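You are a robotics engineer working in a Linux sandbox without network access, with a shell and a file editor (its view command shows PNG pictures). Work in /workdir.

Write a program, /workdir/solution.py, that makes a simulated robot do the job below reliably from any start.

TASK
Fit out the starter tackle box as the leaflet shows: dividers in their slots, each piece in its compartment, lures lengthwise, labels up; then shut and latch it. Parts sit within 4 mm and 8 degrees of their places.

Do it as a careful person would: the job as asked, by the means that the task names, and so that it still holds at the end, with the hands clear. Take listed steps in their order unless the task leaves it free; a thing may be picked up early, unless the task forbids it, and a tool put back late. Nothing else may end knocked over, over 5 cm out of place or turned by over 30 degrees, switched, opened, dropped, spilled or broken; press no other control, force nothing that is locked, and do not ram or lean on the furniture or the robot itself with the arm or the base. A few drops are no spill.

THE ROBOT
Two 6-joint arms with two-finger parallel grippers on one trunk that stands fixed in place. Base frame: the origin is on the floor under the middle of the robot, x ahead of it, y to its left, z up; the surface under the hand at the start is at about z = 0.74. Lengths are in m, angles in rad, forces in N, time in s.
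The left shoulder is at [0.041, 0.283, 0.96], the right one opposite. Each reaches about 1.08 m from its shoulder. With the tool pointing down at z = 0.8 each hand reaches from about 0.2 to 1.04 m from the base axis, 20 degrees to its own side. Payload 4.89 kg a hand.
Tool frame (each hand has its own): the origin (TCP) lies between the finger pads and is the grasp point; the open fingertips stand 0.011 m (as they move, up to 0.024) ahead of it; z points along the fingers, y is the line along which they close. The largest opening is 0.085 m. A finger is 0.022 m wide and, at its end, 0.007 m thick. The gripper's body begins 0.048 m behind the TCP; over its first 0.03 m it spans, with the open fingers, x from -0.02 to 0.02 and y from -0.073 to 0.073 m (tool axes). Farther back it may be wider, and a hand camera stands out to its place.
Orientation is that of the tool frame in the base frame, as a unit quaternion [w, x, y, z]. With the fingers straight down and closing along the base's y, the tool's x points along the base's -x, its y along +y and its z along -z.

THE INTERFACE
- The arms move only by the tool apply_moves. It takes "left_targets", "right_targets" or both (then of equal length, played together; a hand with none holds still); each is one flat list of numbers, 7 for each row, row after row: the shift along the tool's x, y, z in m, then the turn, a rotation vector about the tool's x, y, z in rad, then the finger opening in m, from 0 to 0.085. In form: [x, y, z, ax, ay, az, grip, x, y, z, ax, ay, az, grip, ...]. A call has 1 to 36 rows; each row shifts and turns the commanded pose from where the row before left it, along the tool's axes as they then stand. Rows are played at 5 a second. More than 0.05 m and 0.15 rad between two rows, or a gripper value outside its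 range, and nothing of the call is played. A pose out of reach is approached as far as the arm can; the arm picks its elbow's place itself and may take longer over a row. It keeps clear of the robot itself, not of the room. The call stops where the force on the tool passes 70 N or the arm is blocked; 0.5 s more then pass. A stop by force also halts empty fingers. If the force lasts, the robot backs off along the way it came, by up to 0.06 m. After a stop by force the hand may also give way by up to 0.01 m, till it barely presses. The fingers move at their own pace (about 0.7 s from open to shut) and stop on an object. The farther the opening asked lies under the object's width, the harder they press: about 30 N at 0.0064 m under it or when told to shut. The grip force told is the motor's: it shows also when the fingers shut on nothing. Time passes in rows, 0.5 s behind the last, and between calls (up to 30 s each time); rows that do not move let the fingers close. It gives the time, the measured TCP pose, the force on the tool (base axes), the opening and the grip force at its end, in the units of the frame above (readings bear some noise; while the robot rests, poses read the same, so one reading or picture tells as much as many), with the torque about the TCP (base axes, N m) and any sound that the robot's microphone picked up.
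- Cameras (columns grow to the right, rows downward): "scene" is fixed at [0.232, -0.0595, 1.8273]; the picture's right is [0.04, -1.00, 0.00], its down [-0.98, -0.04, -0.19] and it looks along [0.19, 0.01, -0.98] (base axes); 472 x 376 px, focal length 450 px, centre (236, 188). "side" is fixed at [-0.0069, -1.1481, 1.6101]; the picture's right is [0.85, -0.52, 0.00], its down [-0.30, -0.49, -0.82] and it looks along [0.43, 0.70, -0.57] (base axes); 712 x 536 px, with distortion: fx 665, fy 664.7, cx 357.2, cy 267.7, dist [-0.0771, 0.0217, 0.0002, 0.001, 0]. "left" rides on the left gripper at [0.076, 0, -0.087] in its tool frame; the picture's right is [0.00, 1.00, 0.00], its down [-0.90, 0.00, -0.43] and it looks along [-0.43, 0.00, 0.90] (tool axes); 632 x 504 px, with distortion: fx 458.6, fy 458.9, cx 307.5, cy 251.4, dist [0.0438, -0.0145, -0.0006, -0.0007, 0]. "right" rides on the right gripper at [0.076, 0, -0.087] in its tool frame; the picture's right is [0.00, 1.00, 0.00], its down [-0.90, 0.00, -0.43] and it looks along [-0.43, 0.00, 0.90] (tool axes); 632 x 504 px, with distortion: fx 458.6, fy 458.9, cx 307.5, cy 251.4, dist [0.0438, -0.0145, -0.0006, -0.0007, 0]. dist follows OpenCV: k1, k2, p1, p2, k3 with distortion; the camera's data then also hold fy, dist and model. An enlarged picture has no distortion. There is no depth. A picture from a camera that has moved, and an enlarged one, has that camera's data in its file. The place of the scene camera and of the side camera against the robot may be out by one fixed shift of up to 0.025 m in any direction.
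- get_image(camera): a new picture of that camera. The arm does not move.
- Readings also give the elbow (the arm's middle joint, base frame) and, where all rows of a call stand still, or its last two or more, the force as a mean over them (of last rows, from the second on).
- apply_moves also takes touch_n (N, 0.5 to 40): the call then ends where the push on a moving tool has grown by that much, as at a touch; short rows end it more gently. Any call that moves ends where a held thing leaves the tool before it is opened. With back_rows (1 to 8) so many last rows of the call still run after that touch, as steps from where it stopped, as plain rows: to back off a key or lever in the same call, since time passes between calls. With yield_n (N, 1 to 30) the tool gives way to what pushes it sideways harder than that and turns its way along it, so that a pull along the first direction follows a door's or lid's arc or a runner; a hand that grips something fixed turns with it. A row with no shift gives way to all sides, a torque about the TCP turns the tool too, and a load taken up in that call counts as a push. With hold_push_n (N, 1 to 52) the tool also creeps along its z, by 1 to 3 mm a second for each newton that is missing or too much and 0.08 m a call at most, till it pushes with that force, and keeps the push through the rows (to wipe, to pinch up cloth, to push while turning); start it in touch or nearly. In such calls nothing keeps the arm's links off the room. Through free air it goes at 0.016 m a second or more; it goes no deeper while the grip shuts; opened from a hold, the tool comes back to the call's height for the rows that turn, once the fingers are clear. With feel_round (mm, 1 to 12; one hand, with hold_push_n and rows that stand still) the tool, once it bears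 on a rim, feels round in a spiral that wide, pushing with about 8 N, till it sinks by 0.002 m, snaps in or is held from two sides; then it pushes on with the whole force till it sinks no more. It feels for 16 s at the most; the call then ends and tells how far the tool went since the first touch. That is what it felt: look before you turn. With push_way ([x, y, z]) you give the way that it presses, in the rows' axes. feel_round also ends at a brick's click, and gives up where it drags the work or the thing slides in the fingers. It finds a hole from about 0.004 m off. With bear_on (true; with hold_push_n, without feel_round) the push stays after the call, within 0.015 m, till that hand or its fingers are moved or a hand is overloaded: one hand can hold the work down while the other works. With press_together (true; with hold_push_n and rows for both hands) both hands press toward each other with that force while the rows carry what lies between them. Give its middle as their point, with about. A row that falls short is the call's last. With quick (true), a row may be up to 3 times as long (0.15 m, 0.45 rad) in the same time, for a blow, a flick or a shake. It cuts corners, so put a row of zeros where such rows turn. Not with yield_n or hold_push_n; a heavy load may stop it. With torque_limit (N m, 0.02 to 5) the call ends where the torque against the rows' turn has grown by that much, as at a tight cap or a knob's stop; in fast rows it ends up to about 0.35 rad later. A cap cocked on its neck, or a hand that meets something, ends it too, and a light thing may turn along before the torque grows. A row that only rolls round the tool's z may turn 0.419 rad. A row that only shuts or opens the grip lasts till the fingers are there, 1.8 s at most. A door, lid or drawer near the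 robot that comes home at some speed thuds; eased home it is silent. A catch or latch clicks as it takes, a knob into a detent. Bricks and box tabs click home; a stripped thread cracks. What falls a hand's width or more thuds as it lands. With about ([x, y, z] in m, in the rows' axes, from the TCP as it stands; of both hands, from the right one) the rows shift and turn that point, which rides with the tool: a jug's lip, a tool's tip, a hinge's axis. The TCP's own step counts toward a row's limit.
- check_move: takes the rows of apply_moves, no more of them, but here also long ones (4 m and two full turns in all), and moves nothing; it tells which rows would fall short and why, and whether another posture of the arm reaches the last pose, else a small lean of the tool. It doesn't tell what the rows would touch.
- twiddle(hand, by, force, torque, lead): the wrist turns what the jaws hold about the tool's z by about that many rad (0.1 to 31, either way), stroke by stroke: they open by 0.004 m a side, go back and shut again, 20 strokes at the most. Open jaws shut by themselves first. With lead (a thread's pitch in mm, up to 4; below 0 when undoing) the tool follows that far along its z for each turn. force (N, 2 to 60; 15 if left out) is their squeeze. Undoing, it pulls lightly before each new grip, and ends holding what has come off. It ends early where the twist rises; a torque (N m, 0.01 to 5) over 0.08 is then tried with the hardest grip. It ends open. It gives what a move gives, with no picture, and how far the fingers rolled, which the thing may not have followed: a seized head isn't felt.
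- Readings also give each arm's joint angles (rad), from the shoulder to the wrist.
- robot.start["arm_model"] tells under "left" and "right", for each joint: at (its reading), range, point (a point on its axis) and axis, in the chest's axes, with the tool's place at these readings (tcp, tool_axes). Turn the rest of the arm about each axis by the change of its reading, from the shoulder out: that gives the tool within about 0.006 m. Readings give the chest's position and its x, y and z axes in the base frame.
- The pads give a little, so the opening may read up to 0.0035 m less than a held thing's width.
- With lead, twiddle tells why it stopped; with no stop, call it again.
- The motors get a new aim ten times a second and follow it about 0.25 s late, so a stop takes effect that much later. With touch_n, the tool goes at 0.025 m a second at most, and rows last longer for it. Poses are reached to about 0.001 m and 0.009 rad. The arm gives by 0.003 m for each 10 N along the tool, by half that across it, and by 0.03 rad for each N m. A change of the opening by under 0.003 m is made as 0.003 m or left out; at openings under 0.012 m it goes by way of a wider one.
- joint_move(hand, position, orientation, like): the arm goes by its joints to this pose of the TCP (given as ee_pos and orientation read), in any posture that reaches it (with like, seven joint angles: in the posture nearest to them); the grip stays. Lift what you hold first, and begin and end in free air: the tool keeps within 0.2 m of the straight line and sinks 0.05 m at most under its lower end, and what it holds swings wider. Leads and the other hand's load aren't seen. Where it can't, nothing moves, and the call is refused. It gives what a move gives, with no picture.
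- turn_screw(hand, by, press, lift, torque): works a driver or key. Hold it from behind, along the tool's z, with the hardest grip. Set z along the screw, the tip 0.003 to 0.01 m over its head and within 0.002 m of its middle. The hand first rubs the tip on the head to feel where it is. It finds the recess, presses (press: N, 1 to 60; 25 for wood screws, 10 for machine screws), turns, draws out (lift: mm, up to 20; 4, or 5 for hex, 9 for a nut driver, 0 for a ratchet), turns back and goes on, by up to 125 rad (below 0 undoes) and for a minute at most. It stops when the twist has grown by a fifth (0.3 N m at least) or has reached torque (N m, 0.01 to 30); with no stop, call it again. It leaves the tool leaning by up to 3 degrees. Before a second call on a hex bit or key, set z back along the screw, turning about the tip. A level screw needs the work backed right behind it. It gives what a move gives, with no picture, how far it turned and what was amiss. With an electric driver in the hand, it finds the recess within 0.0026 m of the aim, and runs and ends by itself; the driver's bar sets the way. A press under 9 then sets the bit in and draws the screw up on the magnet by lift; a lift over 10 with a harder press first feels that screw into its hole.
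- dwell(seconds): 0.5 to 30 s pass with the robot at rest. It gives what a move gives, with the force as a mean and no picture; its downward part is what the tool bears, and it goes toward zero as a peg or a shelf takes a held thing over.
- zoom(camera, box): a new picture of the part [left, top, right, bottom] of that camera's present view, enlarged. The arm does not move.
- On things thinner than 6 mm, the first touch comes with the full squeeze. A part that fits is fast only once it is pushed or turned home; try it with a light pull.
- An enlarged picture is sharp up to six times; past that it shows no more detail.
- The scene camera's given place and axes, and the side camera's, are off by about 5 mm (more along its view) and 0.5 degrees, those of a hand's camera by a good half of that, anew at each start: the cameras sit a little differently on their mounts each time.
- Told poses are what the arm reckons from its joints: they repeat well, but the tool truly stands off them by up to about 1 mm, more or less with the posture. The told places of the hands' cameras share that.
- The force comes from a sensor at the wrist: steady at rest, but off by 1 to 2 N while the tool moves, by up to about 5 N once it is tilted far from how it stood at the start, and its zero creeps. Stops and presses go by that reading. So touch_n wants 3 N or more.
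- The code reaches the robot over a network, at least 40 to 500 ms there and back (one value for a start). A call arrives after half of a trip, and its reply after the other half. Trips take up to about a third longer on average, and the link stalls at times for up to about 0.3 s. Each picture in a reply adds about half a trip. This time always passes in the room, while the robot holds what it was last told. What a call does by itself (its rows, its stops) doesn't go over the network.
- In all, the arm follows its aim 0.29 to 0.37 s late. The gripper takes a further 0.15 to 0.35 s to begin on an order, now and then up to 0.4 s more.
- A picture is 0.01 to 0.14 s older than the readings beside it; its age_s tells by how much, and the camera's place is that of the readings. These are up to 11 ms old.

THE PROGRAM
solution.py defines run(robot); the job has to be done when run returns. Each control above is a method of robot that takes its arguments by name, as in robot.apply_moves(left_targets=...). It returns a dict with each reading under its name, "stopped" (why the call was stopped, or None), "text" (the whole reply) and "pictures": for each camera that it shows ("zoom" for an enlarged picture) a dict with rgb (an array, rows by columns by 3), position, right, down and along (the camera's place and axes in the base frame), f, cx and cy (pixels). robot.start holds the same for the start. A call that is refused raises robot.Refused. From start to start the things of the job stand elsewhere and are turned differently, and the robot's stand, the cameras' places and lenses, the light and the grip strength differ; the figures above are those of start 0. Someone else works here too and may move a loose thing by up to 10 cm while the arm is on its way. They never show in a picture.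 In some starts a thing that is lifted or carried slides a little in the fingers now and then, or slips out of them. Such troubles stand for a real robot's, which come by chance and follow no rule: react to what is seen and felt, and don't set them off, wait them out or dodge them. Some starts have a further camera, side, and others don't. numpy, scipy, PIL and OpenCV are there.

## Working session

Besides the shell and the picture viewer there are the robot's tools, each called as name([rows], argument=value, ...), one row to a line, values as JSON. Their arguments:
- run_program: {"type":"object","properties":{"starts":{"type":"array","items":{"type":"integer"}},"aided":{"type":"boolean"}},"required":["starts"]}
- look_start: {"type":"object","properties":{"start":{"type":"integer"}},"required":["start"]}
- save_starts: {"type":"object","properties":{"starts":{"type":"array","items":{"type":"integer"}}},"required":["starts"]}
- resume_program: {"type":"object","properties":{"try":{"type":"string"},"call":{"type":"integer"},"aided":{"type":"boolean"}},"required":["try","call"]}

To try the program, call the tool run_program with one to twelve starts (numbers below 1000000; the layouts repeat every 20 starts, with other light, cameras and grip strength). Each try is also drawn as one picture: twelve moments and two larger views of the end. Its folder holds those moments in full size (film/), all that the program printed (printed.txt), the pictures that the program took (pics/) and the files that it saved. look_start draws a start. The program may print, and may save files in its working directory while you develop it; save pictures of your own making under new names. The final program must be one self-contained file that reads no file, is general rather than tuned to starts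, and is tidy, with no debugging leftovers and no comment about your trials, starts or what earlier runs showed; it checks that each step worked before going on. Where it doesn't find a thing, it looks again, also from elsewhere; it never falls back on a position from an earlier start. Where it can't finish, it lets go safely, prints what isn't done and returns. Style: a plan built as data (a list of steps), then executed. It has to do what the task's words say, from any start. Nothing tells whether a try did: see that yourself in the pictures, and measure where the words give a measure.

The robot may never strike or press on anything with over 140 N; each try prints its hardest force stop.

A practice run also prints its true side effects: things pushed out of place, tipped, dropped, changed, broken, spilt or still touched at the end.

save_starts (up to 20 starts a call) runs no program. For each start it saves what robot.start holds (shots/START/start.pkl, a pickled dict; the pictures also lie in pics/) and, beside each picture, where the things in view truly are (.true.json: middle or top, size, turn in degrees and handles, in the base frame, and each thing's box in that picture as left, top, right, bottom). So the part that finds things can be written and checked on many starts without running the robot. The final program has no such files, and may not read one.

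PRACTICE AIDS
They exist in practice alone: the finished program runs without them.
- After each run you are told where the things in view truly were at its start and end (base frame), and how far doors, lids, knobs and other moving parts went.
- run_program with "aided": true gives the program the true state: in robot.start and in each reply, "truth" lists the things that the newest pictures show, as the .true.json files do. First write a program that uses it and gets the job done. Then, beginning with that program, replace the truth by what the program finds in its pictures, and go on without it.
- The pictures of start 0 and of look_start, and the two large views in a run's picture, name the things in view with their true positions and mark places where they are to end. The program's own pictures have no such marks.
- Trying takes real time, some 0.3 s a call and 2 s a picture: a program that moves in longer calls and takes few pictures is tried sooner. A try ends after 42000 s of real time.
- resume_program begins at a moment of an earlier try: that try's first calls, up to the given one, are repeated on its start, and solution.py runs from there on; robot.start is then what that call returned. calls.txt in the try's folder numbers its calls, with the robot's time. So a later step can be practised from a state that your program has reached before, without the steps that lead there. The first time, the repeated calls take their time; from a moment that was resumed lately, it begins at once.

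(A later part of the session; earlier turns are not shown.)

```bash
cd /workdir; cat src/44_job.py src/50_plan.py
```

```text
# ---------------------------------------------------------------- picking parts up

class Picking(LidWork):
    """`grasp` tells what a hand holds. For a part that had fallen over, `askew` keeps the
    part's frame and the tool's pose as they were when it was picked."""

    def __init__(self, robot):
        super().__init__(robot)
        self.grasp = self.askew = None
        self.failed = []

    def search(self, name):
        """Finds a part that is not where it was: near that place first, then everywhere."""
        last = self.last_seen.get(name)
        if last and (self.examine(name, last)
                     or self.pick_out(name, self.views_of(last.origin, 0.38, 0.15, ALL_ROUND[:4:3]))):
            return
        if not (self.pick_out(name, sum(self.views_of_table().values(), []))
                or self.pick_out(name, self.views_under_lid())):
            raise Trouble(f"the {name} is nowhere to be seen")

    def lying(self, grasp):
        return as_it_lies(PARTS[grasp.name], self.seen[grasp.name], grasp.crosswise)

    def over(self, grasp, rise):
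        part, frame = self.lying(grasp)
        way_out = frame.axes[:, 2] if part is DIVIDER else np.array([0, 0, 1])
        return unwound(grasp.hand, moved(grasp_pose(part, frame, grasp.turn, grasp.lean), rise * way_out))

    # ------------------------------------------------------------ choosing a grasp

    def room(self, hand, poses, blocks, opening, partner=None):
        """How clear the hand is in all the poses, of things and of its own limits."""
        partner = PARK[other_hand(hand)] if partner is None else partner
        gap = self.arms.clearance(hand, poses, blocks, opening, partner).min()
        return min(gap, 0.02, 0.13 * arm_shape(hand, poses)[0].min())

    def grasp_room(self, grasp, opening=None, with_route=False):
        """How clear the hand is on its way down to a part, by default with the least opening."""
        name, hand, frame = grasp.name, grasp.hand, self.seen[grasp.name]
        opening = opening or self.openings(grasp)[-1]
        poses = np.array([self.over(grasp, rise) for rise in (0, 0.035, HOVER)])
        partner = fork_track(self.box, grasp.fork, [grasp.lid])[0][0] if grasp.fork else PARK[other_hand(hand)]
        blocks = self.blocks(lid=grasp.lid)
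        if with_route and not self.arms.route(hand, poses[-1], blocks, opening, partner):
            return 0.0
        left_out, slack = [name, "table", "rack" if self.in_rack(frame) else None], 0.0
        if self.in_box(frame):
            blocks += wall_blocks(self.box) + [part_block(*entry) for entry in self.seen.items()]
            left_out, slack = [*left_out, "box"], 0.005
        blocks = [block for block in blocks if block.name not in left_out]
        return slack + self.room(hand, poses, blocks, opening, partner)

    def openings(self, grasp):
        """Openings for the way down to a part, from the usual one to the least."""
        part, frame = self.lying(grasp)
        return np.linspace(open_width(part), part.width + (0.005 if self.in_box(frame) else 0.008), 4)

    def opening(self, grasp):
        """The widest opening that leaves ample room, or nearly as much as the least one does."""
        wanted = min(0.009, self.grasp_room(grasp) - 0.001)
        return next(opening for opening in self.openings(grasp) if self.grasp_room(grasp, opening) >= wanted)

    def release_rooms(self, grasp):
        """How clear the hand is over the part's place, for each turn that it may have there."""
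        part, rooms = PARTS[grasp.name], {}
        blocks = self.blocks(grasp.name, "table", "box", "latch", lid=LID_OPEN)
        for turn_by in place_turns(part, grasp.turn, grasp.lean):
            tool = grasp_pose(part, self.place(grasp.name), turn_by, grasp.lean)
            rooms[turn_by] = self.room(grasp.hand, stacked(tool, 0.025, 0.05, 0.11), blocks, release_width(part))
        return rooms

    def placing_grasps(self, name):
        """The grasps with which a part can be put into its place, and their merits."""
        options = []
        for hand, lean in product(HANDS, LEANS):
            grasps = [Grasp(name, hand, turn_by, lean) for turn_by in grasp_turns(PARTS[name])]
            rooms = [max(self.release_rooms(grasp).values(), default=0) for grasp in grasps[:2]]
            options += [(room - 0.07 * abs(lean), grasp) for grasp, room in zip(grasps, cycle(rooms)) if room > 0.002]
        return options

    def best_grasp(self, options, least_room):
        """The best option with that much room, if any; the other hand holds the lid away if it must."""
        for angle in (None, *np.radians([60, 45, 30])):
            grasps = options
            if angle:
                forks = {hand: self.forks([other_hand(hand)], angle)[:4] for hand in HANDS}
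                grasps = [(merit, grasp._replace(fork=fork, lid=angle))
                          for merit, grasp in options for fork in forks[grasp.hand]]
            rated = [(self.grasp_room(grasp), merit, grasp) for merit, grasp in grasps]
            rated.sort(key=lambda entry: -entry[0] - entry[1])
            for grasp in [grasp for room, _, grasp in rated if room > least_room][:8]:
                if self.grasp_room(grasp, with_route=True):
                    return grasp
        return None

    def passing_grasps(self, name, able):
        """The grasps that merely lift a part, and their merits; the hands `able` can place it."""
        options = []
        for crosswise in (False, True) if name in DIVIDERS else (False,):
            part, frame = as_it_lies(PARTS[name], self.seen[name], crosswise)
            merit = -0.02 * crosswise - 0.12 * abs(frame.axes[2, 1])
            options += [(merit + 0.04 * (other_hand(hand) in able) - 0.07 * abs(lean),
                         Grasp(name, hand, turn_by, lean, crosswise))
                        for hand, lean, turn_by in product(HANDS, LEANS, grasp_turns(part))]
        return options

    def choose_grasp(self, name):
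        """A grasp that takes a part to its place, or else one that passes it to the other hand."""
        part, frame = as_it_lies(PARTS[name], self.seen[name])
        placing = self.placing_grasps(name)
        passing = self.passing_grasps(name, {grasp.hand for _, grasp in placing})
        for options in (placing, passing) if part is PARTS[name] else (passing,):
            options = [(merit - 0.01 * frame.xy[1] * mirror(grasp.hand)[1] - 0.02 * self.failed.count(grasp[:5]),
                        grasp) for merit, grasp in options]
            grasp = self.best_grasp(options, 0.004) or self.best_grasp(options, 0.0005)
            if grasp:
                return grasp
        raise Trouble(f"no hand can take the {name}")

    # ------------------------------------------------------------ taking hold

    def aim_at(self, grasp, reach):
        """Corrects the part's pose from where the hand is."""
        name, before = grasp.name, self.seen[grasp.name]
        if not self.locate(name, [self.picture(grasp.hand)], before, reach):
            self.arms.line(grasp.hand, self.over(grasp, HOVER))
            if name in DIVIDERS and name not in self.last_seen:
                self.seek_rack()
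            self.lose(name, self.seen[name])
            raise Trouble(f"the {name} is no longer where it was")
        if abs(wrap(self.seen[name].yaw - before.yaw)) > 0.5 and PARTS[name].kind == "lure":
            raise Trouble(f"the {name} lies the other way round")

    def close_in(self, grasp):
        """Brings the open fingers to just over a part. A divider shows best from the side."""
        hand, (part, frame) = grasp.hand, self.lying(grasp)
        hover = self.over(grasp, HOVER)
        offsets = list(product((0.03, 0), (0.03, -0.03))) if part is DIVIDER else []
        lookout = self.first_clear(hand, [moved(hover, spin(hover[5]) @ [*offset, 0]) for offset in offsets])
        self.go(hand, hover if lookout is None else lookout, grip=self.opening(grasp))
        self.aim_at(grasp, 0.014)
        top = max(part.height + 0.006, (RIM + 0.004 - frame.level) * self.in_box(frame), 0.015)
        above = top - tip_height(part)
        self.arms.line(hand, self.over(grasp, 0.05), self.over(grasp, above), rest=2)
        if part is not DIVIDER:
            self.aim_at(grasp, 0.005)
            self.arms.line(hand, self.over(grasp, above))

    def take_hold(self, grasp, part):
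        """Lowers the fingers round a part and shuts them; tells whether they are on it."""
        arms, hand, down = self.arms, grasp.hand, self.over(grasp, 0)
        opening, slack = arms.grip[hand], {"plate": 0.006, "wheel": 0.022}.get(part.kind, 0.002)
        if arms.line(hand, down, step=0.005, touch_n=4) and arms.aim[hand][2] > down[2] + slack:
            return False
        arms.set_grip(hand, part.width - 0.008)
        if arms.holds(hand) and arms.gap(hand) < part.width + 0.004:
            return True
        arms.set_grip(hand, opening)
        return False

    def pick(self, grasp):
        arms, name, hand = self.arms, grasp.name, grasp.hand
        if grasp.fork:
            self.hold_lid(grasp.lid, grasp.fork)
        self.park(other_hand(hand))
        self.close_in(grasp)
        (part, frame), true_frame = self.lying(grasp), self.seen[name]
        lifted, hover = self.over(grasp, 0.025), self.over(grasp, HOVER)
        held, tool = self.take_hold(grasp, part), arms.measured(hand)
        if held and not arms.line(hand, lifted, step=0.008):
            arms.line(hand, hover, step=0.02, rest=1)
        self.lose(name, true_frame)
        if not (held and arms.holds(hand)):
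            if not held or part is not PARTS[name]:
                self.failed.append(grasp[:5])
            arms.line(hand, hover, step=0.012)
            raise Trouble(f"the {name} has not come along" if held else f"the fingers missed the {name}")
        self.grasp, arms.load[hand] = grasp, load_shape(part, frame, tool)
        self.askew = None if part is PARTS[name] else (true_frame, tool)
        self.lay_lid_back()

    def forget_load(self):
        self.arms.load[self.grasp.hand] = NO_LOAD
        self.grasp = self.askew = None

    def check_load(self):
        """Notes it if the part is no longer between the fingers."""
        if self.grasp and not self.arms.holds(self.grasp.hand):
            name, hand = self.grasp[:2]
            below = Frame(*self.arms.aim[hand][:2], self.arms.aim[hand][5])
            self.lose(name, below.shifted(0, 0, 0, self.ground(below)))
            self.forget_load()
            raise Trouble(f"the {name} has slipped out")

    def set_aside(self):
        """Sets the held part down on a free spot in the middle of the table."""
        name, hand, turn_by, lean, crosswise = self.grasp[:5]
        picked = self.askew[0] if self.askew else Frame(0, 0, 0)
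        part, lying = as_it_lies(PARTS[name], picked, crosswise)
        points = self.table[0].world(grid(*self.table[1] - 0.07, 0.03, 0.02)).reshape(-1, 3)
        balls = np.c_[points, np.zeros(len(points))][:, None]
        room = np.min([gap_to_block(balls, block) for block in self.blocks("table")], axis=0)
        points = sorted(points[room > 0.075], key=lambda point: np.hypot(point[0] - 0.5, point[1]))
        for point, yaw in product(points[:60], ALL_ROUND[::3]):
            frame = Frame(*point[:2], yaw)
            above, down = stacked(unwound(hand, grasp_pose(part, frame, turn_by, lean)), 0.03, 0)
            if self.first_clear(hand, [above]) is not None:
                self.go(hand, above)
                self.arms.line(hand, down, step=0.005, touch_n=4)
                self.arms.set_grip(hand, release_width(part))
                self.forget_load()
                self.seen[name] = self.last_seen[name] = picked.carried(lying, frame)
                self.arms.rise(hand, 0.05, step=0.012)
                return
        raise Trouble(f"there is no free spot for the {name}")

    # ------------------------------------------------------------ turning a fallen part up

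    def choose_meeting(self):
        """The other hand's grasp, and the poses of both hands as it takes the held part over."""
        name, giver = self.grasp[:2]
        part, taker, blocks = PARTS[name], other_hand(giver), self.blocks()
        options = [(merit, grasp) for merit, grasp in self.placing_grasps(name) if grasp.hand == taker]
        lean = max(options)[1].lean if options else 0
        best = (0.0, None)
        for frame in meeting_frames(part, taker):
            give = carried(self.askew[1], self.askew[0], frame)
            giving = self.room(giver, np.array([give, backed(give, 0.06)]), blocks, self.arms.gap(giver))
            for turn_by in grasp_turns(part) if giving > best[0] else ():
                take = grasp_pose(part, frame, turn_by, lean)
                poses = np.array([backed(take, distance) for distance in (0, 0.04, 0.08)])
                taking = self.room(taker, poses, blocks, open_width(part), give)
                merit = min(giving, taking) - 0.0005 * (np.hypot(*give[3:5]) ** 2 + np.hypot(*take[3:5]) ** 2)
                if merit > best[0]:
                    best = merit, (Grasp(name, taker, turn_by, lean), frame, give, take)
        return best[1]

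    def see_held_divider(self, frame):
        """Where the divider between the two hands truly is."""
        pictures = [self.picture(hand) for hand in HANDS]
        found = polish(pictures, GLARING, fit_part(pictures, GLARING, frame, LOOSE)[0], LOOSE)
        return found if rating_of(pictures, GLARING, found) > 0.45 else frame

    def hand_over(self):
        """The other hand takes the held part by its top."""
        arms, (name, giver) = self.arms, self.grasp[:2]
        arms.load[giver] = NO_LOAD
        meeting = None if self.grasp.crosswise else self.choose_meeting()
        if meeting is None:
            self.set_aside()
            raise Trouble(f"the {name} has to be taken up anew")
        grasp, frame, give, take = meeting
        part, taker = PARTS[name], grasp.hand
        self.park(taker)
        self.go(giver, give)
        self.go(taker, backed(take, 0.08), grip=open_width(part))
        self.check_load()
        if part is DIVIDER:
            frame = self.see_held_divider(frame)
        take = grasp_pose(part, frame, grasp.turn, grasp.lean)
        take[5] = arms.aim[taker][5] + wrap(take[5] - arms.aim[taker][5])
        arms.line(taker, backed(take, 0.06))
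        if arms.line(taker, backed(take, 0.025), step=0.012) or arms.line(taker, take, step=0.005, touch_n=4):
            arms.line(taker, backed(take, 0.08), step=0.012)
            raise Trouble(f"the {taker} hand met something beside the {name}")
        arms.set_grip(taker, part.width - 0.008)
        if not arms.holds(taker):
            arms.line(taker, backed(take, 0.08), step=0.012)
            raise Trouble(f"the {taker} hand has not got the {name}")
        arms.set_grip(giver, min(0.085, arms.gap(giver) + 0.02))
        arms.line(giver, backed(arms.aim[giver], 0.06), step=0.012)
        self.grasp, self.askew, arms.load[taker] = grasp, None, load_shape(part, frame, take)
        self.park(giver)


# ---------------------------------------------------------------- the plan

def slot(channel, number):
    return SLOTS[number], CHANNELS[channel], np.pi / 2


def compartment(channel, left, right):
    """The middle between two slots; 0 and 5 are the side walls."""
    ends = {0: WALL - BOX_HALF[0] - 0.001, **SLOTS, 5: BOX_HALF[0] - WALL + 0.001}
    return (ends[left] + ends[right]) / 2, CHANNELS[channel], 0.0


PLACES = {
    "divider 1": slot("back", 1), "divider 2": slot("back", 4),
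    "divider 3": slot("middle", 1), "divider 4": slot("middle", 3),
    "divider 5": slot("front", 2), "divider 6": slot("front", 4),
    "leader spool": compartment("back", 0, 1), "split shot tin": compartment("back", 4, 5),
    "bead jar": compartment("middle", 0, 1), "hook tin": compartment("front", 4, 5),
    "popper": compartment("back", 1, 4), "green crankbait": compartment("middle", 3, 5),
    "purple crankbait": compartment("front", 0, 2),
    "bobber": compartment("middle", 1, 3), "sinker": compartment("front", 2, 4),
}

Step = namedtuple("Step", "action arguments", defaults=[()])
TRIES, ROUNDS = 6, 2

# Stage after stage; within a stage the order is free, so a step that fails comes again later.
PLAN = [
    [Step("survey")],
    [Step("calibrate", (hand,)) for hand in HANDS],
    [Step("take_stock")],
    [Step("stow", (name,)) for name in DIVIDERS],
    [Step("stow", (name,)) for name in PLACES if name in PIECES],
    # Stowing a piece that is in its place only checks it once more.
    [Step("stow", (name,)) for name in PLACES if name in PIECES],
    [Step("shut_lid")],
    [Step("latch")],
]


def describe(step):
    return " ".join([step.action.replace("_", " "), *step.arguments])


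def run(robot):
    job = Job(robot)
    for number, steps in enumerate(PLAN):
        for _ in range(ROUNDS):
            steps = [step for step in steps if not job.attempt(step)]
        if steps:
            undone = dict.fromkeys(map(describe, sum(PLAN[number + 1:], steps)))
            print("Not done:", ", ".join(undone))
            return
    job.let_go()
    print("The box is fitted out, shut and latched.")
```

```bash
cd /workdir; cat src/46_job.py; cat dev/a2.py dev/common.py
```

```text
# ---------------------------------------------------------------- putting parts down

class Job(Picking):
    """Takes the parts to their places."""

    def over_place(self, turn_by, rise):
        name, hand, _, lean = self.grasp[:4]
        return unwound(hand, moved(grasp_pose(PARTS[name], self.place(name), turn_by, lean), [0, 0, rise]))

    def bring_over_place(self, rise):
        """Carries the held part to over its place; gives the hand's turn against the place."""
        arms, hand = self.arms, self.grasp.hand
        self.park(other_hand(hand))
        rooms = self.release_rooms(self.grasp)
        goals = {turn_by: self.over_place(turn_by, rise) for turn_by in rooms if rooms[turn_by] > 0}
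        for turn_by in sorted(goals, key=lambda key: 0.001 * abs(goals[key][5] - arms.aim[hand][5]) - rooms[key]):
            if arms.route(hand, goals[turn_by], self.blocks()):
                self.go(hand, goals[turn_by])
                self.check_box(hand)
                if np.linalg.norm(self.over_place(turn_by, rise) - arms.aim[hand]) > 0.03:
                    self.go(hand, self.over_place(turn_by, rise))
                return turn_by
        name = self.grasp.name
        self.set_aside()
        raise Trouble(f"the {hand} hand cannot take the {name} to its place")

    def thread_divider(self, turn_by):
        """Brings the held divider's foot into its slot, feeling round if it stands on the ribs."""
        arms, hand = self.arms, self.grasp.hand
        stopped = arms.line(hand, self.over_place(turn_by, 0.023), step=0.0015, touch_n=9)
        self.check_load()
        if stopped:
            arms.feel_in(hand)

    def put(self):
        """Lowers the held part into its place and lets go once it is down."""
        arms, (name, hand, _, lean) = self.arms, self.grasp[:4]
        part = PARTS[name]
        above, drop = RIM + 0.006 - FLOOR, drop_height(part, lean)
        turn_by = self.bring_over_place(above + 0.052)
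        arms.line(hand, self.over_place(turn_by, above), step=0.025, rest=2)
        self.check_load()
        if part is DIVIDER:
            self.thread_divider(turn_by)
        down = self.over_place(turn_by, drop - 0.0003)
        arms.line(hand, np.r_[arms.aim[hand][:2], down[2:]], step=0.004, touch_n=9 if part is DIVIDER else 5)
        self.check_load()
        short = (arms.measured(hand) - down)[2]
        if short > (0.018 if part is DIVIDER else 0.009):
            arms.rise(hand, above - drop - short, step=0.007)
            self.failed.append(name)
            if self.failed.count(name) % 2 == 0:
                self.set_aside()
            raise Trouble(f"the {name} does not go into its place")
        arms.set_grip(hand, release_width(part))
        self.forget_load()
        self.seen[name] = self.place(name)
        arms.rise(hand, max(above - drop - 0.002, 0.01), step=0.007)
        arms.rise(hand, 0.05, rest=2)

    # ------------------------------------------------------------ checking and putting right

    def touch_down(self, point, yaws, opening):
        """Lowers the fingers till they touch at about that point. Gives the hand, and
        how far over the point it stopped."""
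        blocks = self.blocks("box")
        for hand in self.free_hands(point):
            self.park(other_hand(hand))
            tools = [unwound(hand, fingertip_pose(point, yaw, lean)) for lean in LEANS for yaw in yaws]
            tools.sort(key=lambda tool: abs(tool[5] - self.arms.aim[hand][5]) + 40 * np.hypot(*tool[3:5]))
            for tool in tools:
                above = moved(tool, [0, 0, TABLE + RIM + 0.015 - point[2]])
                if (self.room(hand, stacked(tool, 0, 0.04), blocks, opening) > 0.004
                        and self.first_clear(hand, [above], opening=opening) is not None):
                    self.arms.set_grip(hand, opening)
                    self.go(hand, above, rest=1)
                    if not self.arms.line(hand, moved(tool, [0, 0, 0.003]), step=0.004, touch_n=3):
                        self.arms.line(hand, moved(tool, [0, 0, -0.005]), step=0.001, touch_n=3)
                    return hand, (self.arms.measured(hand) - tool)[2]
        raise Trouble("no hand can reach into the box there")

    def press_divider(self, name):
        """Presses a divider home if it stands proud; tells whether its top is just under the rim."""
        place, opening = self.place(name), release_width(DIVIDER)
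        beside = place.world([0, opening / 2 + 0.0035, DIVIDER.height])
        hand, height = self.touch_down(beside, place.yaw + ALL_ROUND[::6], opening)
        if height > 0.002:
            before = self.arms.measured(hand)[2]
            self.arms.rise(hand, -height, step=0.002, touch_n=15)
            height += self.arms.measured(hand)[2] - before
        self.arms.rise(hand, 0.04)
        return abs(height) < 0.003

    def check_divider(self, name):
        """A divider is home if it shows in line with its slot and feels level with the rim."""
        picture = self.check_box(self.free_hands(self.box.origin)[0], 0.009)
        if slot_error(picture, self.place(name)) > 0.002 or not self.press_divider(name):
            self.lose(name, self.place(name))
            raise Trouble(f"the {name} does not stand in its slot")

    def misfit(self, name):
        """The shift that would bring a part to its place, and how far it is turned from it."""
        part, frame, place = PARTS[name], self.seen[name], self.place(name)
        if part.kind != "lure":
            return np.r_[place.xy - frame.xy, 0], 0.0
        # A lure may lie on either side, with its hooks one way or the other.
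        shifts = [np.r_[place.xy - frame.shifted(0, v).xy, 0] for v in (0, 2 * LURE_AXIS)]
        return min(shifts, key=np.linalg.norm), abs(wrap(frame.yaw - place.yaw))

    def near_place(self, name):
        shift, turned = self.misfit(name)
        reach = 0.024 if name in PIECES else 0.0025
        return self.seen[name].upright and np.linalg.norm(shift) < reach and turned < 0.12

    def drag(self, name, shift):
        """Draws a piece along with the fingertips; a ball rolls half as far as they go."""
        arms, part = self.arms, PARTS[name]
        top = self.seen[name].world([0, LURE_AXIS * (part.kind == "lure"), part.height])
        hand, _ = self.touch_down(top + shift * 0.002 / np.linalg.norm(shift), self.box.yaw + ALL_ROUND[::3], 0.002)
        pressed = moved(arms.aim[hand], [0, 0, -0.0012])
        arms.line(hand, pressed, moved(pressed, shift * (1.7 if part.kind == "ball" else 1)), step=0.001)
        arms.rise(hand, 0.01, step=0.003)
        arms.rise(hand, 0.04)

    def check_piece(self, name):
        """Looks at a piece in its compartment, and brings it to the middle."""
        for _ in range(4):
            if not (self.examine(name, self.seen[name]) and self.near_place(name)):
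                break
            shift, _ = self.misfit(name)
            if np.linalg.norm(shift) < 0.003:
                return
            grasp = self.best_grasp(self.placing_grasps(name), 0.004) if PARTS[name].kind == "ball" else None
            if grasp:
                self.pick(grasp)
                self.put()
            else:
                self.drag(name, shift)
            self.seen[name] = self.place(name)
        raise Trouble(f"the {name} does not sit in its place")

    def stow(self, name):
        """Takes a part from wherever it is to its place."""
        if self.grasp is None:
            if name not in self.seen:
                self.search(name)
            if not self.near_place(name):
                self.pick(self.choose_grasp(name))
        if self.askew:
            self.hand_over()
        if self.grasp:
            self.put()
        (self.check_piece if name in PIECES else self.check_divider)(name)

    # ------------------------------------------------------------ carrying out a step

    def tried(self, what, action, *arguments):
        """Runs an action; if it fails, prints why. Tells whether it worked."""
        try:
            action(*arguments)
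            return True
        except Exception as trouble:
            print(f"{what}: {trouble}")
            return False

    def carry_out(self, step):
        self.check_load()
        self.lay_lid_back()
        getattr(self, step.action)(*step.arguments)

    def attempt(self, step):
        """Carries out a step, trying again after trouble; tells whether it is done."""
        if any(self.tried(describe(step), self.carry_out, step) for _ in range(TRIES)):
            return True
        self.let_go()
        return False

    def let_go(self):
        """Lays the lid back, sets down what is held and takes the hands away."""
        self.tried("let go", self.check_load)
        self.tried("let go", self.lay_lid_back)
        if self.grasp:
            self.tried("let go", self.set_aside)
        for hand in HANDS if self.box else ():
            self.tried("let go", self.park, hand)




import pickle, traceback, inspect, builtins
EV=open('events.txt','w')
def print(*a): builtins.print(*a,file=EV,flush=True)
np.set_printoptions(precision=1,suppress=True,linewidth=170)
def named(truth):
    out={}; k=1; c=0
    for t in truth:
        n=t['name']
        if n=='divider': n=f'divider {k}'; k+=1
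        elif n=='crankbait': n=('green crankbait','purple crankbait')[c]; c+=1
        elif n.endswith('tackle box'): n='box'
        elif 'sinker' in n: n='sinker'
        out[n]=t
    return out
def tframe(t): return Frame(*t['centre'][:2],np.radians(t['yaw']))
LOG=[]; Plain=Job
class Job(Plain):
    tag=''; truth={}
    def __init__(self,robot):
        job=self
        class R:
            def __getattr__(s,n): return getattr(robot,n)
            def apply_moves(s,**k):
                r=robot.apply_moves(**k)
                if r['stopped'] and 'as was asked' not in r['stopped']: print('  %.0f STOP'%r['time'],r['stopped'][:110])
                for l in r['text'].split('\n'):
                    if 'heard' in l: print('  %.0f'%r['time'],l)
                return r
            def get_image(s,**k):
                r=robot.get_image(**k); job.rawpic=r['pictures'][k['camera']]; job.raw=r.get('truth',[]); job.truth=named(job.raw); return r
        super().__init__(R())
    def now(self): return '  %.0f'%self.arms.reading['time']
    def picture(self,hand):
        p=super().picture(hand); d=dict(self.rawpic); st=[f.function for f in inspect.stack()[1:6] if f.function not in('view','<listcomp>','views_of')]
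        d['rgb']=cv2.imencode('.jpg',d['rgb'][...,::-1],[cv2.IMWRITE_JPEG_QUALITY,95,cv2.IMWRITE_JPEG_SAMPLING_FACTOR,cv2.IMWRITE_JPEG_SAMPLING_FACTOR_444])[1]
        LOG.append(dict(name=st[0],by=st[1],part=self.tag,hand=hand,pic=d,truth=self.raw,tool=p.tool,gap=self.arms.gap(hand),fix=self.fix[hand],load=self.arms.load[hand],wood=self.wood[hand],seen={n:(f.origin,f.axes) for n,f in self.seen.items()},time=self.arms.reading['time'],lid=self.lid,rack=self.rack and (*self.rack.xy,self.rack.yaw),box=self.box and (*self.box.xy,self.box.yaw)))
        return p
    def attempt(self,step):
        self.tag=step.arguments[0] if step.arguments else step.action; print('%.0f >'%self.arms.reading['time'],describe(step))
        ok=super().attempt(step)
        if 'box' in self.truth and self.tag in PIECES and self.tag in self.truth:
            B=tframe(self.truth['box']); t=self.truth[self.tag]; print('  RESULT',self.tag,(B.local(t['centre'])[:2]-PLACES[self.tag][:2])*1e3,'yaw %.0f tilt %.0f'%(np.degrees(wrap(np.radians(t['yaw'])-B.yaw)),t['tilt']),'boxerr',B.local(self.box.origin)[:2]*1e3)
        if step.action=='take_stock' and self.box: print('  seen',len(self.seen),'rack',self.rack and self.rack.xy*1e3,'bar',self.bar and self.bar.xy*1e3)
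        pickle.dump(dict(table=self.table and (self.table[0].xy,self.table[1]),leaflet=self.leaflet and (*self.leaflet.xy,self.leaflet.yaw)),open('room.pkl','wb'))
        return ok
    def carry_out(self,step):
        try: super().carry_out(step)
        except Trouble: raise
        except Exception: print('  Error',traceback.format_exc()[-600:]); raise
    def hand_over(self):
        print(self.now(),'hand over'); super().hand_over(); self.picture(self.grasp.hand); self.inhand()
    def see_held_divider(self,frame):
        f=super().see_held_divider(frame); t=min([t for t in self.raw if t['name']=='divider'],key=lambda t:np.linalg.norm(t['centre']-MEETING))
        print('  held: before',(centre_of(DIVIDER,frame)-t['centre'])@frame.axes*1e3,'after',(centre_of(DIVIDER,f)-t['centre'])@frame.axes*1e3,'turn',np.degrees(Rotation.from_matrix(frame.axes.T@f.axes).as_rotvec())); return f
    def inhand(self):
        g=self.grasp; tool=self.arms.measured(g.hand); c=[t for t in self.raw if np.linalg.norm(t['centre']-tool[:3])<.06]
        if c: print('  inhand',(c[0]['centre']-tool[:3])@tool_axes(tool)*1e3,'tilt',c[0]['tilt'],'tool %.0f'%np.degrees(np.hypot(*tool[3:5])))
    def examine_divider(self,name,frame):
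        ok=super().examine_divider(name,frame); D=[t for t in self.raw if t['name']=='divider']
        if ok and D:
            f=self.seen[name]; c=centre_of(DIVIDER,f); t=min(D,key=lambda t:np.linalg.norm(t['centre']-c))
            print(self.now(),'DIV err',(c-t['centre'])*1e3,'tilt %.0f true %.0f'%(np.degrees(np.arccos(f.axes[2,2])),t['tilt']),'z',t['foot_top_z'],as_it_lies(DIVIDER,f)[0].kind)
        else: print(self.now(),'MISS',name)
        return ok
    def pick(self,g):
        print(self.now(),'pick',g.hand,'cross'*g.crosswise,'lean',g.lean,g.fork and round(np.degrees(g.lid)) or ''); super().pick(g)
    def locate(self,name,pictures,frame,reach):
        ok=super().locate(name,pictures,frame,reach)
        if not ok: print(self.now(),'MISS',name,len(pictures))
        elif name in PIECES and name in self.truth:
            e=(self.seen[name].xy-self.truth[name]['centre'][:2])*1e3
            if np.linalg.norm(e)>2.5: print(self.now(),'LOCERR',name,e,len(pictures))
        return ok
    def follow_box(self,picture,reach=.005):
        old=self.box; ok=super().follow_box(picture,reach); d=np.linalg.norm(old.xy-self.box.xy)
        if not ok or d>.002: print(self.now(),'BOX',ok,'%.1f'%(d*1e3),inspect.stack()[1].function)
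        return ok
    def touch_down(self,*a):
        r=super().touch_down(*a); print(self.now(),'touch %.1f'%(r[1]*1e3),self.misfit(self.tag)[0][:2]*1e3 if self.tag in PIECES else ''); return r
_se=slot_error
def slot_error(p,f):
    e=_se(p,f)
    if e>.001: print('  slot error %.1f'%(e*1e3))
    return e
_run=run
def run(robot):
    try: _run(robot)
    except Exception: print(traceback.format_exc()); builtins.print('CRASH')
    pickle.dump(LOG,open('log.pkl','wb'))
import sys,time; sys.path.insert(0,'/workdir')
import tools; exec(tools.src())
np.set_printoptions(precision=2,suppress=True,linewidth=170)
def named(truth):
    out={}; k=0; c=0
    for t in truth:
        n=t['name']
        if n=='divider': n=f'divider {k}'; k+=1
        elif n=='crankbait': n=('green crankbait','purple crankbait')[c]; c+=1
        elif 'box' in n: n='box'
        elif 'sinker' in n: n='sinker'
        out[n]=t
    return out
def tframe(t): return Frame(*t['centre'][:2],np.radians(t['yaw']))
def surveys():
    for run in ('008','012'):
        for s,L in tools.logs(run).items():
            yield s,[Picture(e['pic'],e['tool'],e['gap']) for e in L if e['name']=='survey'],named(L[0]['truth'])
def named(truth):
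    out={}; k=1; c=0
    for t in truth:
        n=t['name']
        if n=='divider': n=f'divider {k}'; k+=1
        elif n=='crankbait': n=('green crankbait','purple crankbait')[c]; c+=1
        elif n.endswith('tackle box'): n='box'
        elif 'sinker' in n: n='sinker'
        out[n]=t
    return out
def rgb(e):
    r=e['pic']['rgb']; return r if r.ndim==3 else cv2.imdecode(r,1)[...,::-1].copy()
def mkpic(e,hide=True):
    d=dict(e['pic']); d['rgb']=rgb(e); p=Picture(d,e['tool'],e['gap'],e['fix'],e['load'] if hide else np.zeros((0,4)),e['wood']); p.data=d; return p
import glob,pickle
def load(run,s): return pickle.load(open(glob.glob(f'/workdir/runs/{run}_start{s}/log.pkl')[0],'rb'))
def starts(run): return sorted(int(f.split('start')[1].split('/')[0]) for f in glob.glob(f'/workdir/runs/{run}_start*/log.pkl'))
def relog(run,s):
    L=load(run,s)
    for hand in HANDS:
        E=[e for e in L if e['hand']==hand]; S=[e for e in E if e['name'] in('views_of_table','survey_pictures')][:5 if run!='020' else 4]
        w=np.median([mkpic({**e,'wood':None}).table for e in S],0)
        for e in E: e['wood']=w
    return L
def fake(run,s,e,L):
    """a Job in the state of log entry e"""
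    class R: start=tools.start(0)
    job=Job(R()); room=pickle.load(open(glob.glob(f'/workdir/runs/{run}_start{s}/room.pkl')[0],'rb'))
    job.table=(Frame(*room['table'][0],0),room['table'][1]); job.leaflet=Frame(*room['leaflet']); job.box=Frame(*e['box'])
    T={}
    for x in L:
        if x['time']<=e['time'] and len([t for t in x['truth'] if t['name']=='divider'])==6: T.update(named(x['truth']))
    T0=named(L[0]['truth']); job.rack=Frame(*np.mean([T0[n]['centre'][:2] for n in DIVIDERS],0),np.radians(T0['divider 1']['yaw']))
    for n in PARTS:
        t=T[n]; job.seen[n]=Frame(*t['centre'][:2],np.radians(t['yaw'])+np.pi/2*(n in DIVIDERS),t['foot_top_z'][0]-TABLE)
    for h in HANDS: job.arms.aim[h]=PARK[h].copy()
    job.arms.aim[e['hand']]=e['tool'].copy()
    return job
def state(run,s,e,L=None):
    class R: start=tools.start(0)
    job=Job(R()); room=pickle.load(open(glob.glob(f'/workdir/runs/{run}_start{s}/room.pkl')[0],'rb'))
    job.table=(Frame(*room['table'][0],0),room['table'][1]); job.leaflet=Frame(*room['leaflet']); job.box=Frame(*e['box'])
    job.seen={n:frame_of(*v) for n,v in e['seen'].items()}; job.arms.aim={h:PARK[h].copy() for h in HANDS}; job.lid=e['lid']
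    if e.get('rack'): job.rack=Frame(*e['rack'])
    elif L: T0=named(L[0]['truth']); job.rack=Frame(*np.mean([T0[n]['centre'][:2] for n in DIVIDERS],0),np.radians(T0['divider 1']['yaw']))
    return job
```

run_program(starts=[210,211,212,213,214,215], aided=true)

```text
start 210: the program ran to its end; ended at 407 s after 214 calls; force stops 0; side effects: none; picture: runs/029_start210/film.png
truly, at the start (base frame, m): starter tackle box middle [0.54, 0.023, 0.76], turned -167.0 degrees; divider middle [0.63, 0.355, 0.762], turned -90.0 degrees; divider middle [0.63, 0.321, 0.762], turned -90.0 degrees; divider middle [0.63, 0.287, 0.762], turned -90.0 degrees; divider middle [0.63, 0.253, 0.762], turned -90.0 degrees; divider middle [0.63, 0.219, 0.762], turned -90.0 degrees; divider middle [0.63, 0.185, 0.762], turned -90.0 degrees; leader spool middle [0.795, 0.145, 0.749], turned -46.0 degrees; popper middle [0.55, -0.15, 0.749], turned 166.0 degrees; split shot tin middle [0.473, 0.236, 0.75], turned 141.0 degrees; bead jar middle [0.731, 0.425, 0.754], turned 80.0 degrees; bobber middle [0.507, -0.385, 0.756], turned 35.0 degrees; crankbait middle [0.57, -0.319, 0.748], turned -26.0 degrees; crankbait middle [0.731, -0.332, 0.748], turned -15.0 degrees; cannonball sinker middle [0.689, -0.127, 0.753], turned -4.0 degrees; hook tin middle [0.721, 0.343, 0.75], turned 103.0 degrees
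truly, at the end (base frame, m): starter tackle box middle [0.541, 0.018, 0.76], turned -166.0 degrees; divider middle [0.748, -0.014, 0.741], turned 68.0 degrees; divider middle [0.502, -0.054, 0.761], turned -166.0 degrees; divider middle [0.595, 0.031, 0.761], turned -166.0 degrees; divider middle [0.524, 0.014, 0.761], turned -167.0 degrees; divider middle [0.545, 0.082, 0.761], turned -166.0 degrees; divider middle [0.474, 0.064, 0.761], turned -166.0 degrees; leader spool middle [0.795, 0.145, 0.749], turned -46.0 degrees; popper middle [0.55, -0.15, 0.749], turned 166.0 degrees; split shot tin middle [0.473, 0.236, 0.75], turned 141.0 degrees; bead jar middle [0.731, 0.425, 0.754], turned 80.0 degrees; bobber middle [0.507, -0.385, 0.756], turned 35.0 degrees; crankbait middle [0.57, -0.319, 0.748], turned -26.0 degrees; crankbait middle [0.731, -0.332, 0.748], turned -15.0 degrees; cannonball sinker middle [0.689, -0.127, 0.753], turned -4.0 degrees; hook tin middle [0.721, 0.343, 0.75], turned 103.0 degrees

start 211: the program ran to its end; ended at 1713 s after 920 calls; force stops 0; side effects: none; picture: runs/029_start211/film.png
truly, at the start (base frame, m): starter tackle box middle [0.67, -0.047, 0.76], turned -108.0 degrees; divider middle [0.732, 0.353, 0.762], turned -99.0 degrees; divider middle [0.726, 0.319, 0.762], turned -99.0 degrees; divider middle [0.721, 0.286, 0.762], turned -99.0 degrees; divider middle [0.715, 0.252, 0.762], turned -99.0 degrees; divider middle [0.71, 0.219, 0.762], turned -99.0 degrees; divider middle [0.704, 0.185, 0.762], turned -99.0 degrees; leader spool middle [0.95, 0.263, 0.749], turned 123.0 degrees; popper middle [0.543, -0.254, 0.749], turned -86.0 degrees; split shot tin middle [0.61, 0.319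, 0.75], turned -12.0 degrees; bead jar middle [0.483, 0.129, 0.754], turned 79.0 degrees; bobber middle [0.66, -0.385, 0.756], turned 149.0 degrees; crankbait middle [0.555, -0.403, 0.748], turned -92.0 degrees; crankbait middle [0.858, -0.283, 0.748], turned 105.0 degrees; cannonball sinker middle [0.682, -0.258, 0.753], turned 165.0 degrees; hook tin middle [0.564, 0.408, 0.75], turned -51.0 degrees
truly, at the end (base frame, m): starter tackle box middle [0.672, -0.042, 0.76], turned -109.0 degrees; divider middle [0.748, -0.01, 0.761], turned -109.0 degrees; divider middle [0.711, -0.114, 0.761], turned -109.0 degrees; divider middle [0.689, 0.01, 0.761], turned -109.0 degrees; divider middle [0.666, -0.059, 0.761], turned -109.0 degrees; divider middle [0.62, -0.005, 0.761], turned -109.0 degrees; divider middle [0.596, -0.074, 0.761], turned -109.0 degrees; leader spool middle [0.755, 0.015, 0.753], turned 66.0 degrees; popper middle [0.721, -0.061, 0.753], turned -119.0 degrees; split shot tin middle [0.704, -0.142, 0.754], turned -94.0 degrees; bead jar middle [0.58, 0.045, 0.754], turned -160.0 degrees; bobber middle [0.672, -0.286, 0.755], turned -32.0 degrees; crankbait middle [0.608, -0.313, 0.748], turned -32.0 degrees; crankbait middle [0.715, -0.355, 0.75], turned 62.0 degrees; cannonball sinker middle [0.616, -0.021, 0.757], turned -58.0 degrees; hook tin middle [0.601, -0.053, 0.754], turned -143.0 degrees

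start 212: the program ran to its end; ended at 1779 s after 973 calls; force stops 0; side effects: none; picture: runs/029_start212/film.png
truly, at the start (base frame, m): starter tackle box middle [0.549, -0.091, 0.76], turned 79.0 degrees; divider middle [0.515, 0.27, 0.762], turned -95.0 degrees; divider middle [0.512, 0.237, 0.762], turned -95.0 degrees; divider middle [0.509, 0.203, 0.762], turned -95.0 degrees; divider middle [0.505, 0.169, 0.762], turned -95.0 degrees; divider middle [0.502, 0.135, 0.762], turned -95.0 degrees; divider middle [0.499, 0.101, 0.762], turned -95.0 degrees; leader spool middle [0.344, 0.258, 0.749], turned 172.0 degrees; popper middle [0.31, -0.475, 0.749], turned -141.0 degrees; split shot tin middle [0.521, 0.388, 0.75], turned 22.0 degrees; bead jar middle [0.716, 0.258, 0.754], turned 123.0 degrees; bobber middle [0.414, -0.288, 0.756], turned 162.0 degrees; crankbait middle [0.34, -0.32, 0.748], turned 138.0 degrees; crankbait middle [0.458, -0.417, 0.748], turned 105.0 degrees; cannonball sinker middle [0.348, -0.171, 0.753], turned 95.0 degrees; hook tin middle [0.644, 0.12, 0.75], turned -35.0 degrees
truly, at the end (base frame, m): starter tackle box middle [0.549, -0.091, 0.76], turned 79.0 degrees; divider middle [0.479, -0.134, 0.761], turned -101.0 degrees; divider middle [0.5, -0.026, 0.761], turned -101.0 degrees; divider middle [0.539, -0.145, 0.761], turned -101.0 degrees; divider middle [0.552, -0.073, 0.761], turned -101.0 degrees; divider middle [0.605, -0.12, 0.761], turned -101.0 degrees; divider middle [0.619, -0.048, 0.761], turned -101.0 degrees; leader spool middle [0.471, -0.16, 0.766], turned 101.0 degrees; popper middle [0.489, -0.081, 0.753], turned 78.0 degrees; split shot tin middle [0.507, 0.002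, 0.754], turned 118.0 degrees; bead jar middle [0.601, -0.141, 0.765], turned 79.0 degrees; bobber middle [0.552, -0.118, 0.759], turned -50.0 degrees; crankbait middle [0.251, -0.277, 0.748], turned 63.0 degrees; crankbait middle [0.585, -0.182, 0.785], turned 86.0 degrees; cannonball sinker middle [0.614, -0.084, 0.756], turned 170.0 degrees; hook tin middle [0.624, -0.021, 0.754], turned -48.0 degrees

start 213: the program ran to its end; ended at 1836 s after 995 calls; force stops 0; side effects: none; picture: runs/029_start213/film.png
truly, at the start (base frame, m): starter tackle box middle [0.711, -0.04, 0.76], turned -49.0 degrees; divider middle [0.677, 0.311, 0.762], turned -109.0 degrees; divider middle [0.665, 0.278, 0.762], turned -109.0 degrees; divider middle [0.654, 0.246, 0.762], turned -109.0 degrees; divider middle [0.643, 0.214, 0.762], turned -109.0 degrees; divider middle [0.632, 0.182, 0.762], turned -109.0 degrees; divider middle [0.621, 0.15, 0.762], turned -109.0 degrees; leader spool middle [0.408, 0.057, 0.749], turned 34.0 degrees; popper middle [0.566, -0.457, 0.749], turned 168.0 degrees; split shot tin middle [0.526, 0.405, 0.75], turned -119.0 degrees; bead jar middle [0.696, 0.427, 0.754], turned -69.0 degrees; bobber middle [0.53, -0.235, 0.756], turned 18.0 degrees; crankbait middle [0.715, -0.447, 0.748], turned 166.0 degrees; crankbait middle [0.542, -0.373, 0.748], turned -131.0 degrees; cannonball sinker middle [0.758, -0.219, 0.753], turned -101.0 degrees; hook tin middle [0.505, 0.312, 0.75], turned -2.0 degrees
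truly, at the end (base frame, m): starter tackle box middle [0.711, -0.045, 0.76], turned -49.0 degrees; divider middle [0.721, 0.037, 0.761], turned -49.0 degrees; divider middle [0.793, -0.047, 0.761], turned -49.0 degrees; divider middle [0.675, -0.003, 0.761], turned -50.0 degrees; divider middle [0.723, -0.058, 0.761], turned -49.0 degrees; divider middle [0.653, -0.071, 0.761], turned -49.0 degrees; divider middle [0.7, -0.126, 0.761], turned -49.0 degrees; leader spool middle [0.702, 0.056, 0.753], turned 4.0 degrees; popper middle [0.718, -0.155, 0.769], turned 78.0 degrees; split shot tin middle [0.77, -0.022, 0.765], turned -125.0 degrees; bead jar middle [0.661, 0.014, 0.758], turned -58.0 degrees; bobber middle [0.71, -0.041, 0.759], turned 140.0 degrees; crankbait middle [0.752, -0.094, 0.752], turned -49.0 degrees; crankbait middle [0.627, -0.032, 0.752], turned -54.0 degrees; cannonball sinker middle [0.675, -0.086, 0.756], turned 126.0 degrees; hook tin middle [0.648, 0.017, 0.783], turned 71.0 degrees

start 214: the program ran to its end; ended at 2181 s after 1165 calls; force stops 0; side effects: none; picture: runs/029_start214/film.png
truly, at the start (base frame, m): starter tackle box middle [0.554, -0.03, 0.76], turned -13.0 degrees; divider middle [0.611, 0.337, 0.762], turned -75.0 degrees; divider middle [0.62, 0.304, 0.762], turned -75.0 degrees; divider middle [0.629, 0.271, 0.762], turned -75.0 degrees; divider middle [0.637, 0.238, 0.762], turned -75.0 degrees; divider middle [0.646, 0.205, 0.762], turned -75.0 degrees; divider middle [0.655, 0.173, 0.762], turned -75.0 degrees; leader spool middle [0.44, 0.144, 0.749], turned 33.0 degrees; popper middle [0.485, -0.296, 0.749], turned 61.0 degrees; split shot tin middle [0.536, 0.477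, 0.75], turned 57.0 degrees; bead jar middle [0.428, 0.351, 0.754], turned 40.0 degrees; bobber middle [0.555, -0.31, 0.756], turned -76.0 degrees; crankbait middle [0.749, -0.253, 0.748], turned -81.0 degrees; crankbait middle [0.457, -0.444, 0.748], turned -141.0 degrees; cannonball sinker middle [0.398, -0.208, 0.753], turned -40.0 degrees; hook tin middle [0.513, 0.292, 0.75], turned 41.0 degrees
truly, at the end (base frame, m): starter tackle box middle [0.555, -0.055, 0.76], turned -10.0 degrees; divider middle [0.511, 0.014, 0.761], turned -10.0 degrees; divider middle [0.619, -0.006, 0.761], turned -10.0 degrees; divider middle [0.501, -0.045, 0.761], turned -10.0 degrees; divider middle [0.572, -0.059, 0.761], turned -10.0 degrees; divider middle [0.526, -0.112, 0.761], turned -11.0 degrees; divider middle [0.598, -0.125, 0.78], turned -10.0 degrees; leader spool middle [0.487, 0.029, 0.766], turned -19.0 degrees; popper middle [0.57, -0.133, 0.753], turned -11.0 degrees; split shot tin middle [0.644, -0.01, 0.765], turned 173.0 degrees; bead jar middle [0.472, -0.044, 0.765], turned -48.0 degrees; bobber middle [0.537, -0.056, 0.759], turned 178.0 degrees; crankbait middle [0.667, -0.162, 0.748], turned -118.0 degrees; crankbait middle [0.477, -0.096, 0.752], turned -18.0 degrees; cannonball sinker middle [0.553, -0.106, 0.757], turned -56.0 degrees; hook tin middle [0.541, 0.177, 0.75], turned -21.0 degrees

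start 215: the program ran to its end; ended at 1086 s after 530 calls; force stops 0; side effects: none; picture: runs/029_start215/film.png
truly, at the start (base frame, m): starter tackle box middle [0.741, -0.045, 0.76], turned 2.0 degrees; divider middle [0.65, 0.272, 0.762], turned -87.0 degrees; divider middle [0.652, 0.238, 0.762], turned -87.0 degrees; divider middle [0.653, 0.204, 0.762], turned -87.0 degrees; divider middle [0.655, 0.17, 0.762], turned -87.0 degrees; divider middle [0.657, 0.136, 0.762], turned -87.0 degrees; divider middle [0.658, 0.102, 0.762], turned -87.0 degrees; leader spool middle [0.48, 0.226, 0.749], turned -76.0 degrees; popper middle [0.594, -0.483, 0.749], turned 120.0 degrees; split shot tin middle [0.911, 0.077, 0.75], turned 31.0 degrees; bead jar middle [0.458, 0.313, 0.754], turned -103.0 degrees; bobber middle [0.649, -0.232, 0.756], turned -49.0 degrees; crankbait middle [0.572, -0.14, 0.748], turned -125.0 degrees; crankbait middle [0.47, -0.288, 0.748], turned -62.0 degrees; cannonball sinker middle [0.49, -0.217, 0.753], turned 14.0 degrees; hook tin middle [0.804, 0.208, 0.75], turned -113.0 degrees
truly, at the end (base frame, m): starter tackle box middle [0.737, -0.054, 0.76], turned 2.0 degrees; divider middle [0.68, 0.005, 0.761], turned 2.0 degrees; divider middle [0.791, 0.008, 0.761], turned -178.0 degrees; divider middle [0.682, -0.056, 0.761], turned -179.0 degrees; divider middle [0.653, 0.168, 0.763], turned -88.0 degrees; divider middle [0.721, -0.115, 0.761], turned 2.0 degrees; divider middle [0.793, -0.113, 0.761], turned 2.0 degrees; leader spool middle [0.48, 0.226, 0.749], turned -76.0 degrees; popper middle [0.594, -0.483, 0.749], turned 120.0 degrees; split shot tin middle [0.911, 0.077, 0.75],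 turned 31.0 degrees; bead jar middle [0.458, 0.313, 0.754], turned -103.0 degrees; bobber middle [0.649, -0.232, 0.756], turned -49.0 degrees; crankbait middle [0.572, -0.14, 0.748], turned -125.0 degrees; crankbait middle [0.47, -0.288, 0.748], turned -62.0 degrees; cannonball sinker middle [0.49, -0.217, 0.753], turned 14.0 degrees; hook tin middle [0.804, 0.208, 0.75], turned -113.0 degrees
```

```bash
cd /workdir; cat dev/ev.py; for s in 210 215; do echo == $s; cat runs/029_start$s/printed.txt | head; cut -c1-150 runs/029_start$s/events.txt | tail -70; done
```

```text
import sys,glob,re,collections
for f in sorted(glob.glob(f'/workdir/runs/{sys.argv[1]}_start*/events.txt')):
    s=f.split('start')[1].split('/')[0]
    if len(sys.argv)>2 and s not in sys.argv[2:]: continue
    C=collections.Counter(); last=''
    for l in open(f):
        l=l.rstrip()
        if ' > ' in l: last=l.split()[0]; continue
        if l.startswith('  '):
            m=re.search(r'(MISS.*|LOCERR \w+ \w*|BOX False.*|heard: (?!click).*|STOP (?!.*(sank|held from)).{0,70}|Error.*)',l)
            if m: C[m[1][:80]]+=1
        elif l: C[l[:130]]+=1
    print('==',s,'t',last,'; '.join(k+(f' x{n}' if n>1 else '') for k,n in C.items()))
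== 210
0 > survey
10 > calibrate left
36 > calibrate right
57 > take stock
  seen 15 rack [630. 271.] bar [ 648. -257.]
57 > stow divider 1
  57 pick left  lean 0 
  84 STOP stopped in row 11 (left hand): the held thing left the tool; the commanded pose is now the measured one
stow divider 1: the left hand did not get there: stopped in row 11 (left hand): the held thing left the tool; the commanded pose is now the measured o
stow divider 1: the divider 1 has slipped out
  101 MISS divider 1
  133 DIV err [-0.2 -0.8  2.8] tilt 90 true 90 z [0.744, 0.773] plate
  133 pick left cross lean 0 
  142 MISS divider 1 1
stow divider 1: the divider 1 is no longer where it was
  160 MISS divider 1
  192 DIV err [-0.4 -0.9  2.5] tilt 89 true 90 z [0.744, 0.773] plate
  192 pick left cross lean 0 
  208 hand over
stow divider 1: the divider 1 has to be taken up anew
229 > stow divider 2
  229 pick left  lean 0 
  252 STOP stopped in row 2 (left hand): it sank and bears again, or is held from two sides; the commanded pose is now th
  258 BOX True 2.3 check_box
  263 touch 0.2 
264 > stow divider 3
  264 pick left  lean 0 
  287 STOP stopped in row 2 (left hand): it sank and bears again, or is held from two sides; the commanded pose is now th
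  298 touch 0.1 
299 > stow divider 4
  299 pick left  lean 0 
  326 STOP stopped in row 2 (left hand): it sank and bears again, or is held from two sides; the commanded pose is now th
  337 touch 0.4 
338 > stow divider 5
  338 pick left  lean 0 
  370 touch 0.3 
370 > stow divider 6
  370 pick left  lean 0 
  395 STOP stopped in row 2 (left hand): it sank and bears again, or is held from two sides; the commanded pose is now th
  406 touch 0.3 
Not done: stow divider 1, stow leader spool, stow split shot tin, stow bead jar, stow hook tin, stow popper, stow green crankbait, stow purple crankba
== 215
0 > survey
11 > calibrate left
37 > calibrate right
59 > take stock
  seen 15 rack [653. 187.] bar None
59 > stow divider 1
  59 pick left  lean 0 
  75 MISS divider 1 1
stow divider 1: the divider 1 is no longer where it was
  98 MISS divider 1
  124 MISS divider 1
  143 MISS divider 1
  177 MISS divider 1
  195 MISS divider 1
  212 MISS divider 1
  248 MISS divider 1
  271 MISS divider 1
  285 MISS divider 1
stow divider 1: the divider 1 is nowhere to be seen
  293 MISS divider 1
  327 MISS divider 1
  344 MISS divider 1
  362 MISS divider 1
  396 MISS divider 1
  417 MISS divider 1
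  439 MISS divider 1
stow divider 1: the divider 1 is nowhere to be seen
  447 MISS divider 1
  485 DIV err [ 0.1 -1.4 -0.4] tilt 4 true 0 z [0.745, 0.78] divider
  485 pick left  lean 0 
  525 touch 4.8 
527 > stow divider 2
  527 pick left  lean 0 45
  607 STOP stopped in row 2 (left hand): it sank and bears again, or is held from two sides; the commanded pose is now th
  612 BOX True 2.2 check_box
  618 touch 1.3 
619 > stow divider 3
  619 pick left  lean 0 60
  684 touch 1.4 
684 > stow divider 4
  684 pick left  lean 0 60
  713 STOP stopped in row 4 (left hand): the held thing left the tool; the commanded pose is now the measured one
stow divider 4: the divider 4 has not come along
  741 MISS divider 4
  765 MISS divider 4
  788 MISS divider 4
  824 DIV err [  0.5 -11.    0.8] tilt 34 true 0 z [0.745, 0.78] plate
  824 pick left  lean -0.35 45
  855 MISS divider 4 1
stow divider 4: the divider 4 is no longer where it was
  887 MISS divider 4
  913 MISS divider 4
  927 DIV err [  4.9 -12.3   1. ] tilt 56 true 0 z [0.745, 0.78] plate
stow divider 4: no hand can take the divider 4
stow divider 4: no hand can take the divider 4
951 > stow divider 5
  951 pick left  lean 0 60
  1017 touch 1.4 
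1018 > stow divider 6
  1018 pick left  lean 0.15 60
  1085 touch 1.5 
Not done: stow divider 4, stow leader spool, stow split shot tin, stow bead jar, stow hook tin, stow popper, stow green crankbait, stow purple crankba
```

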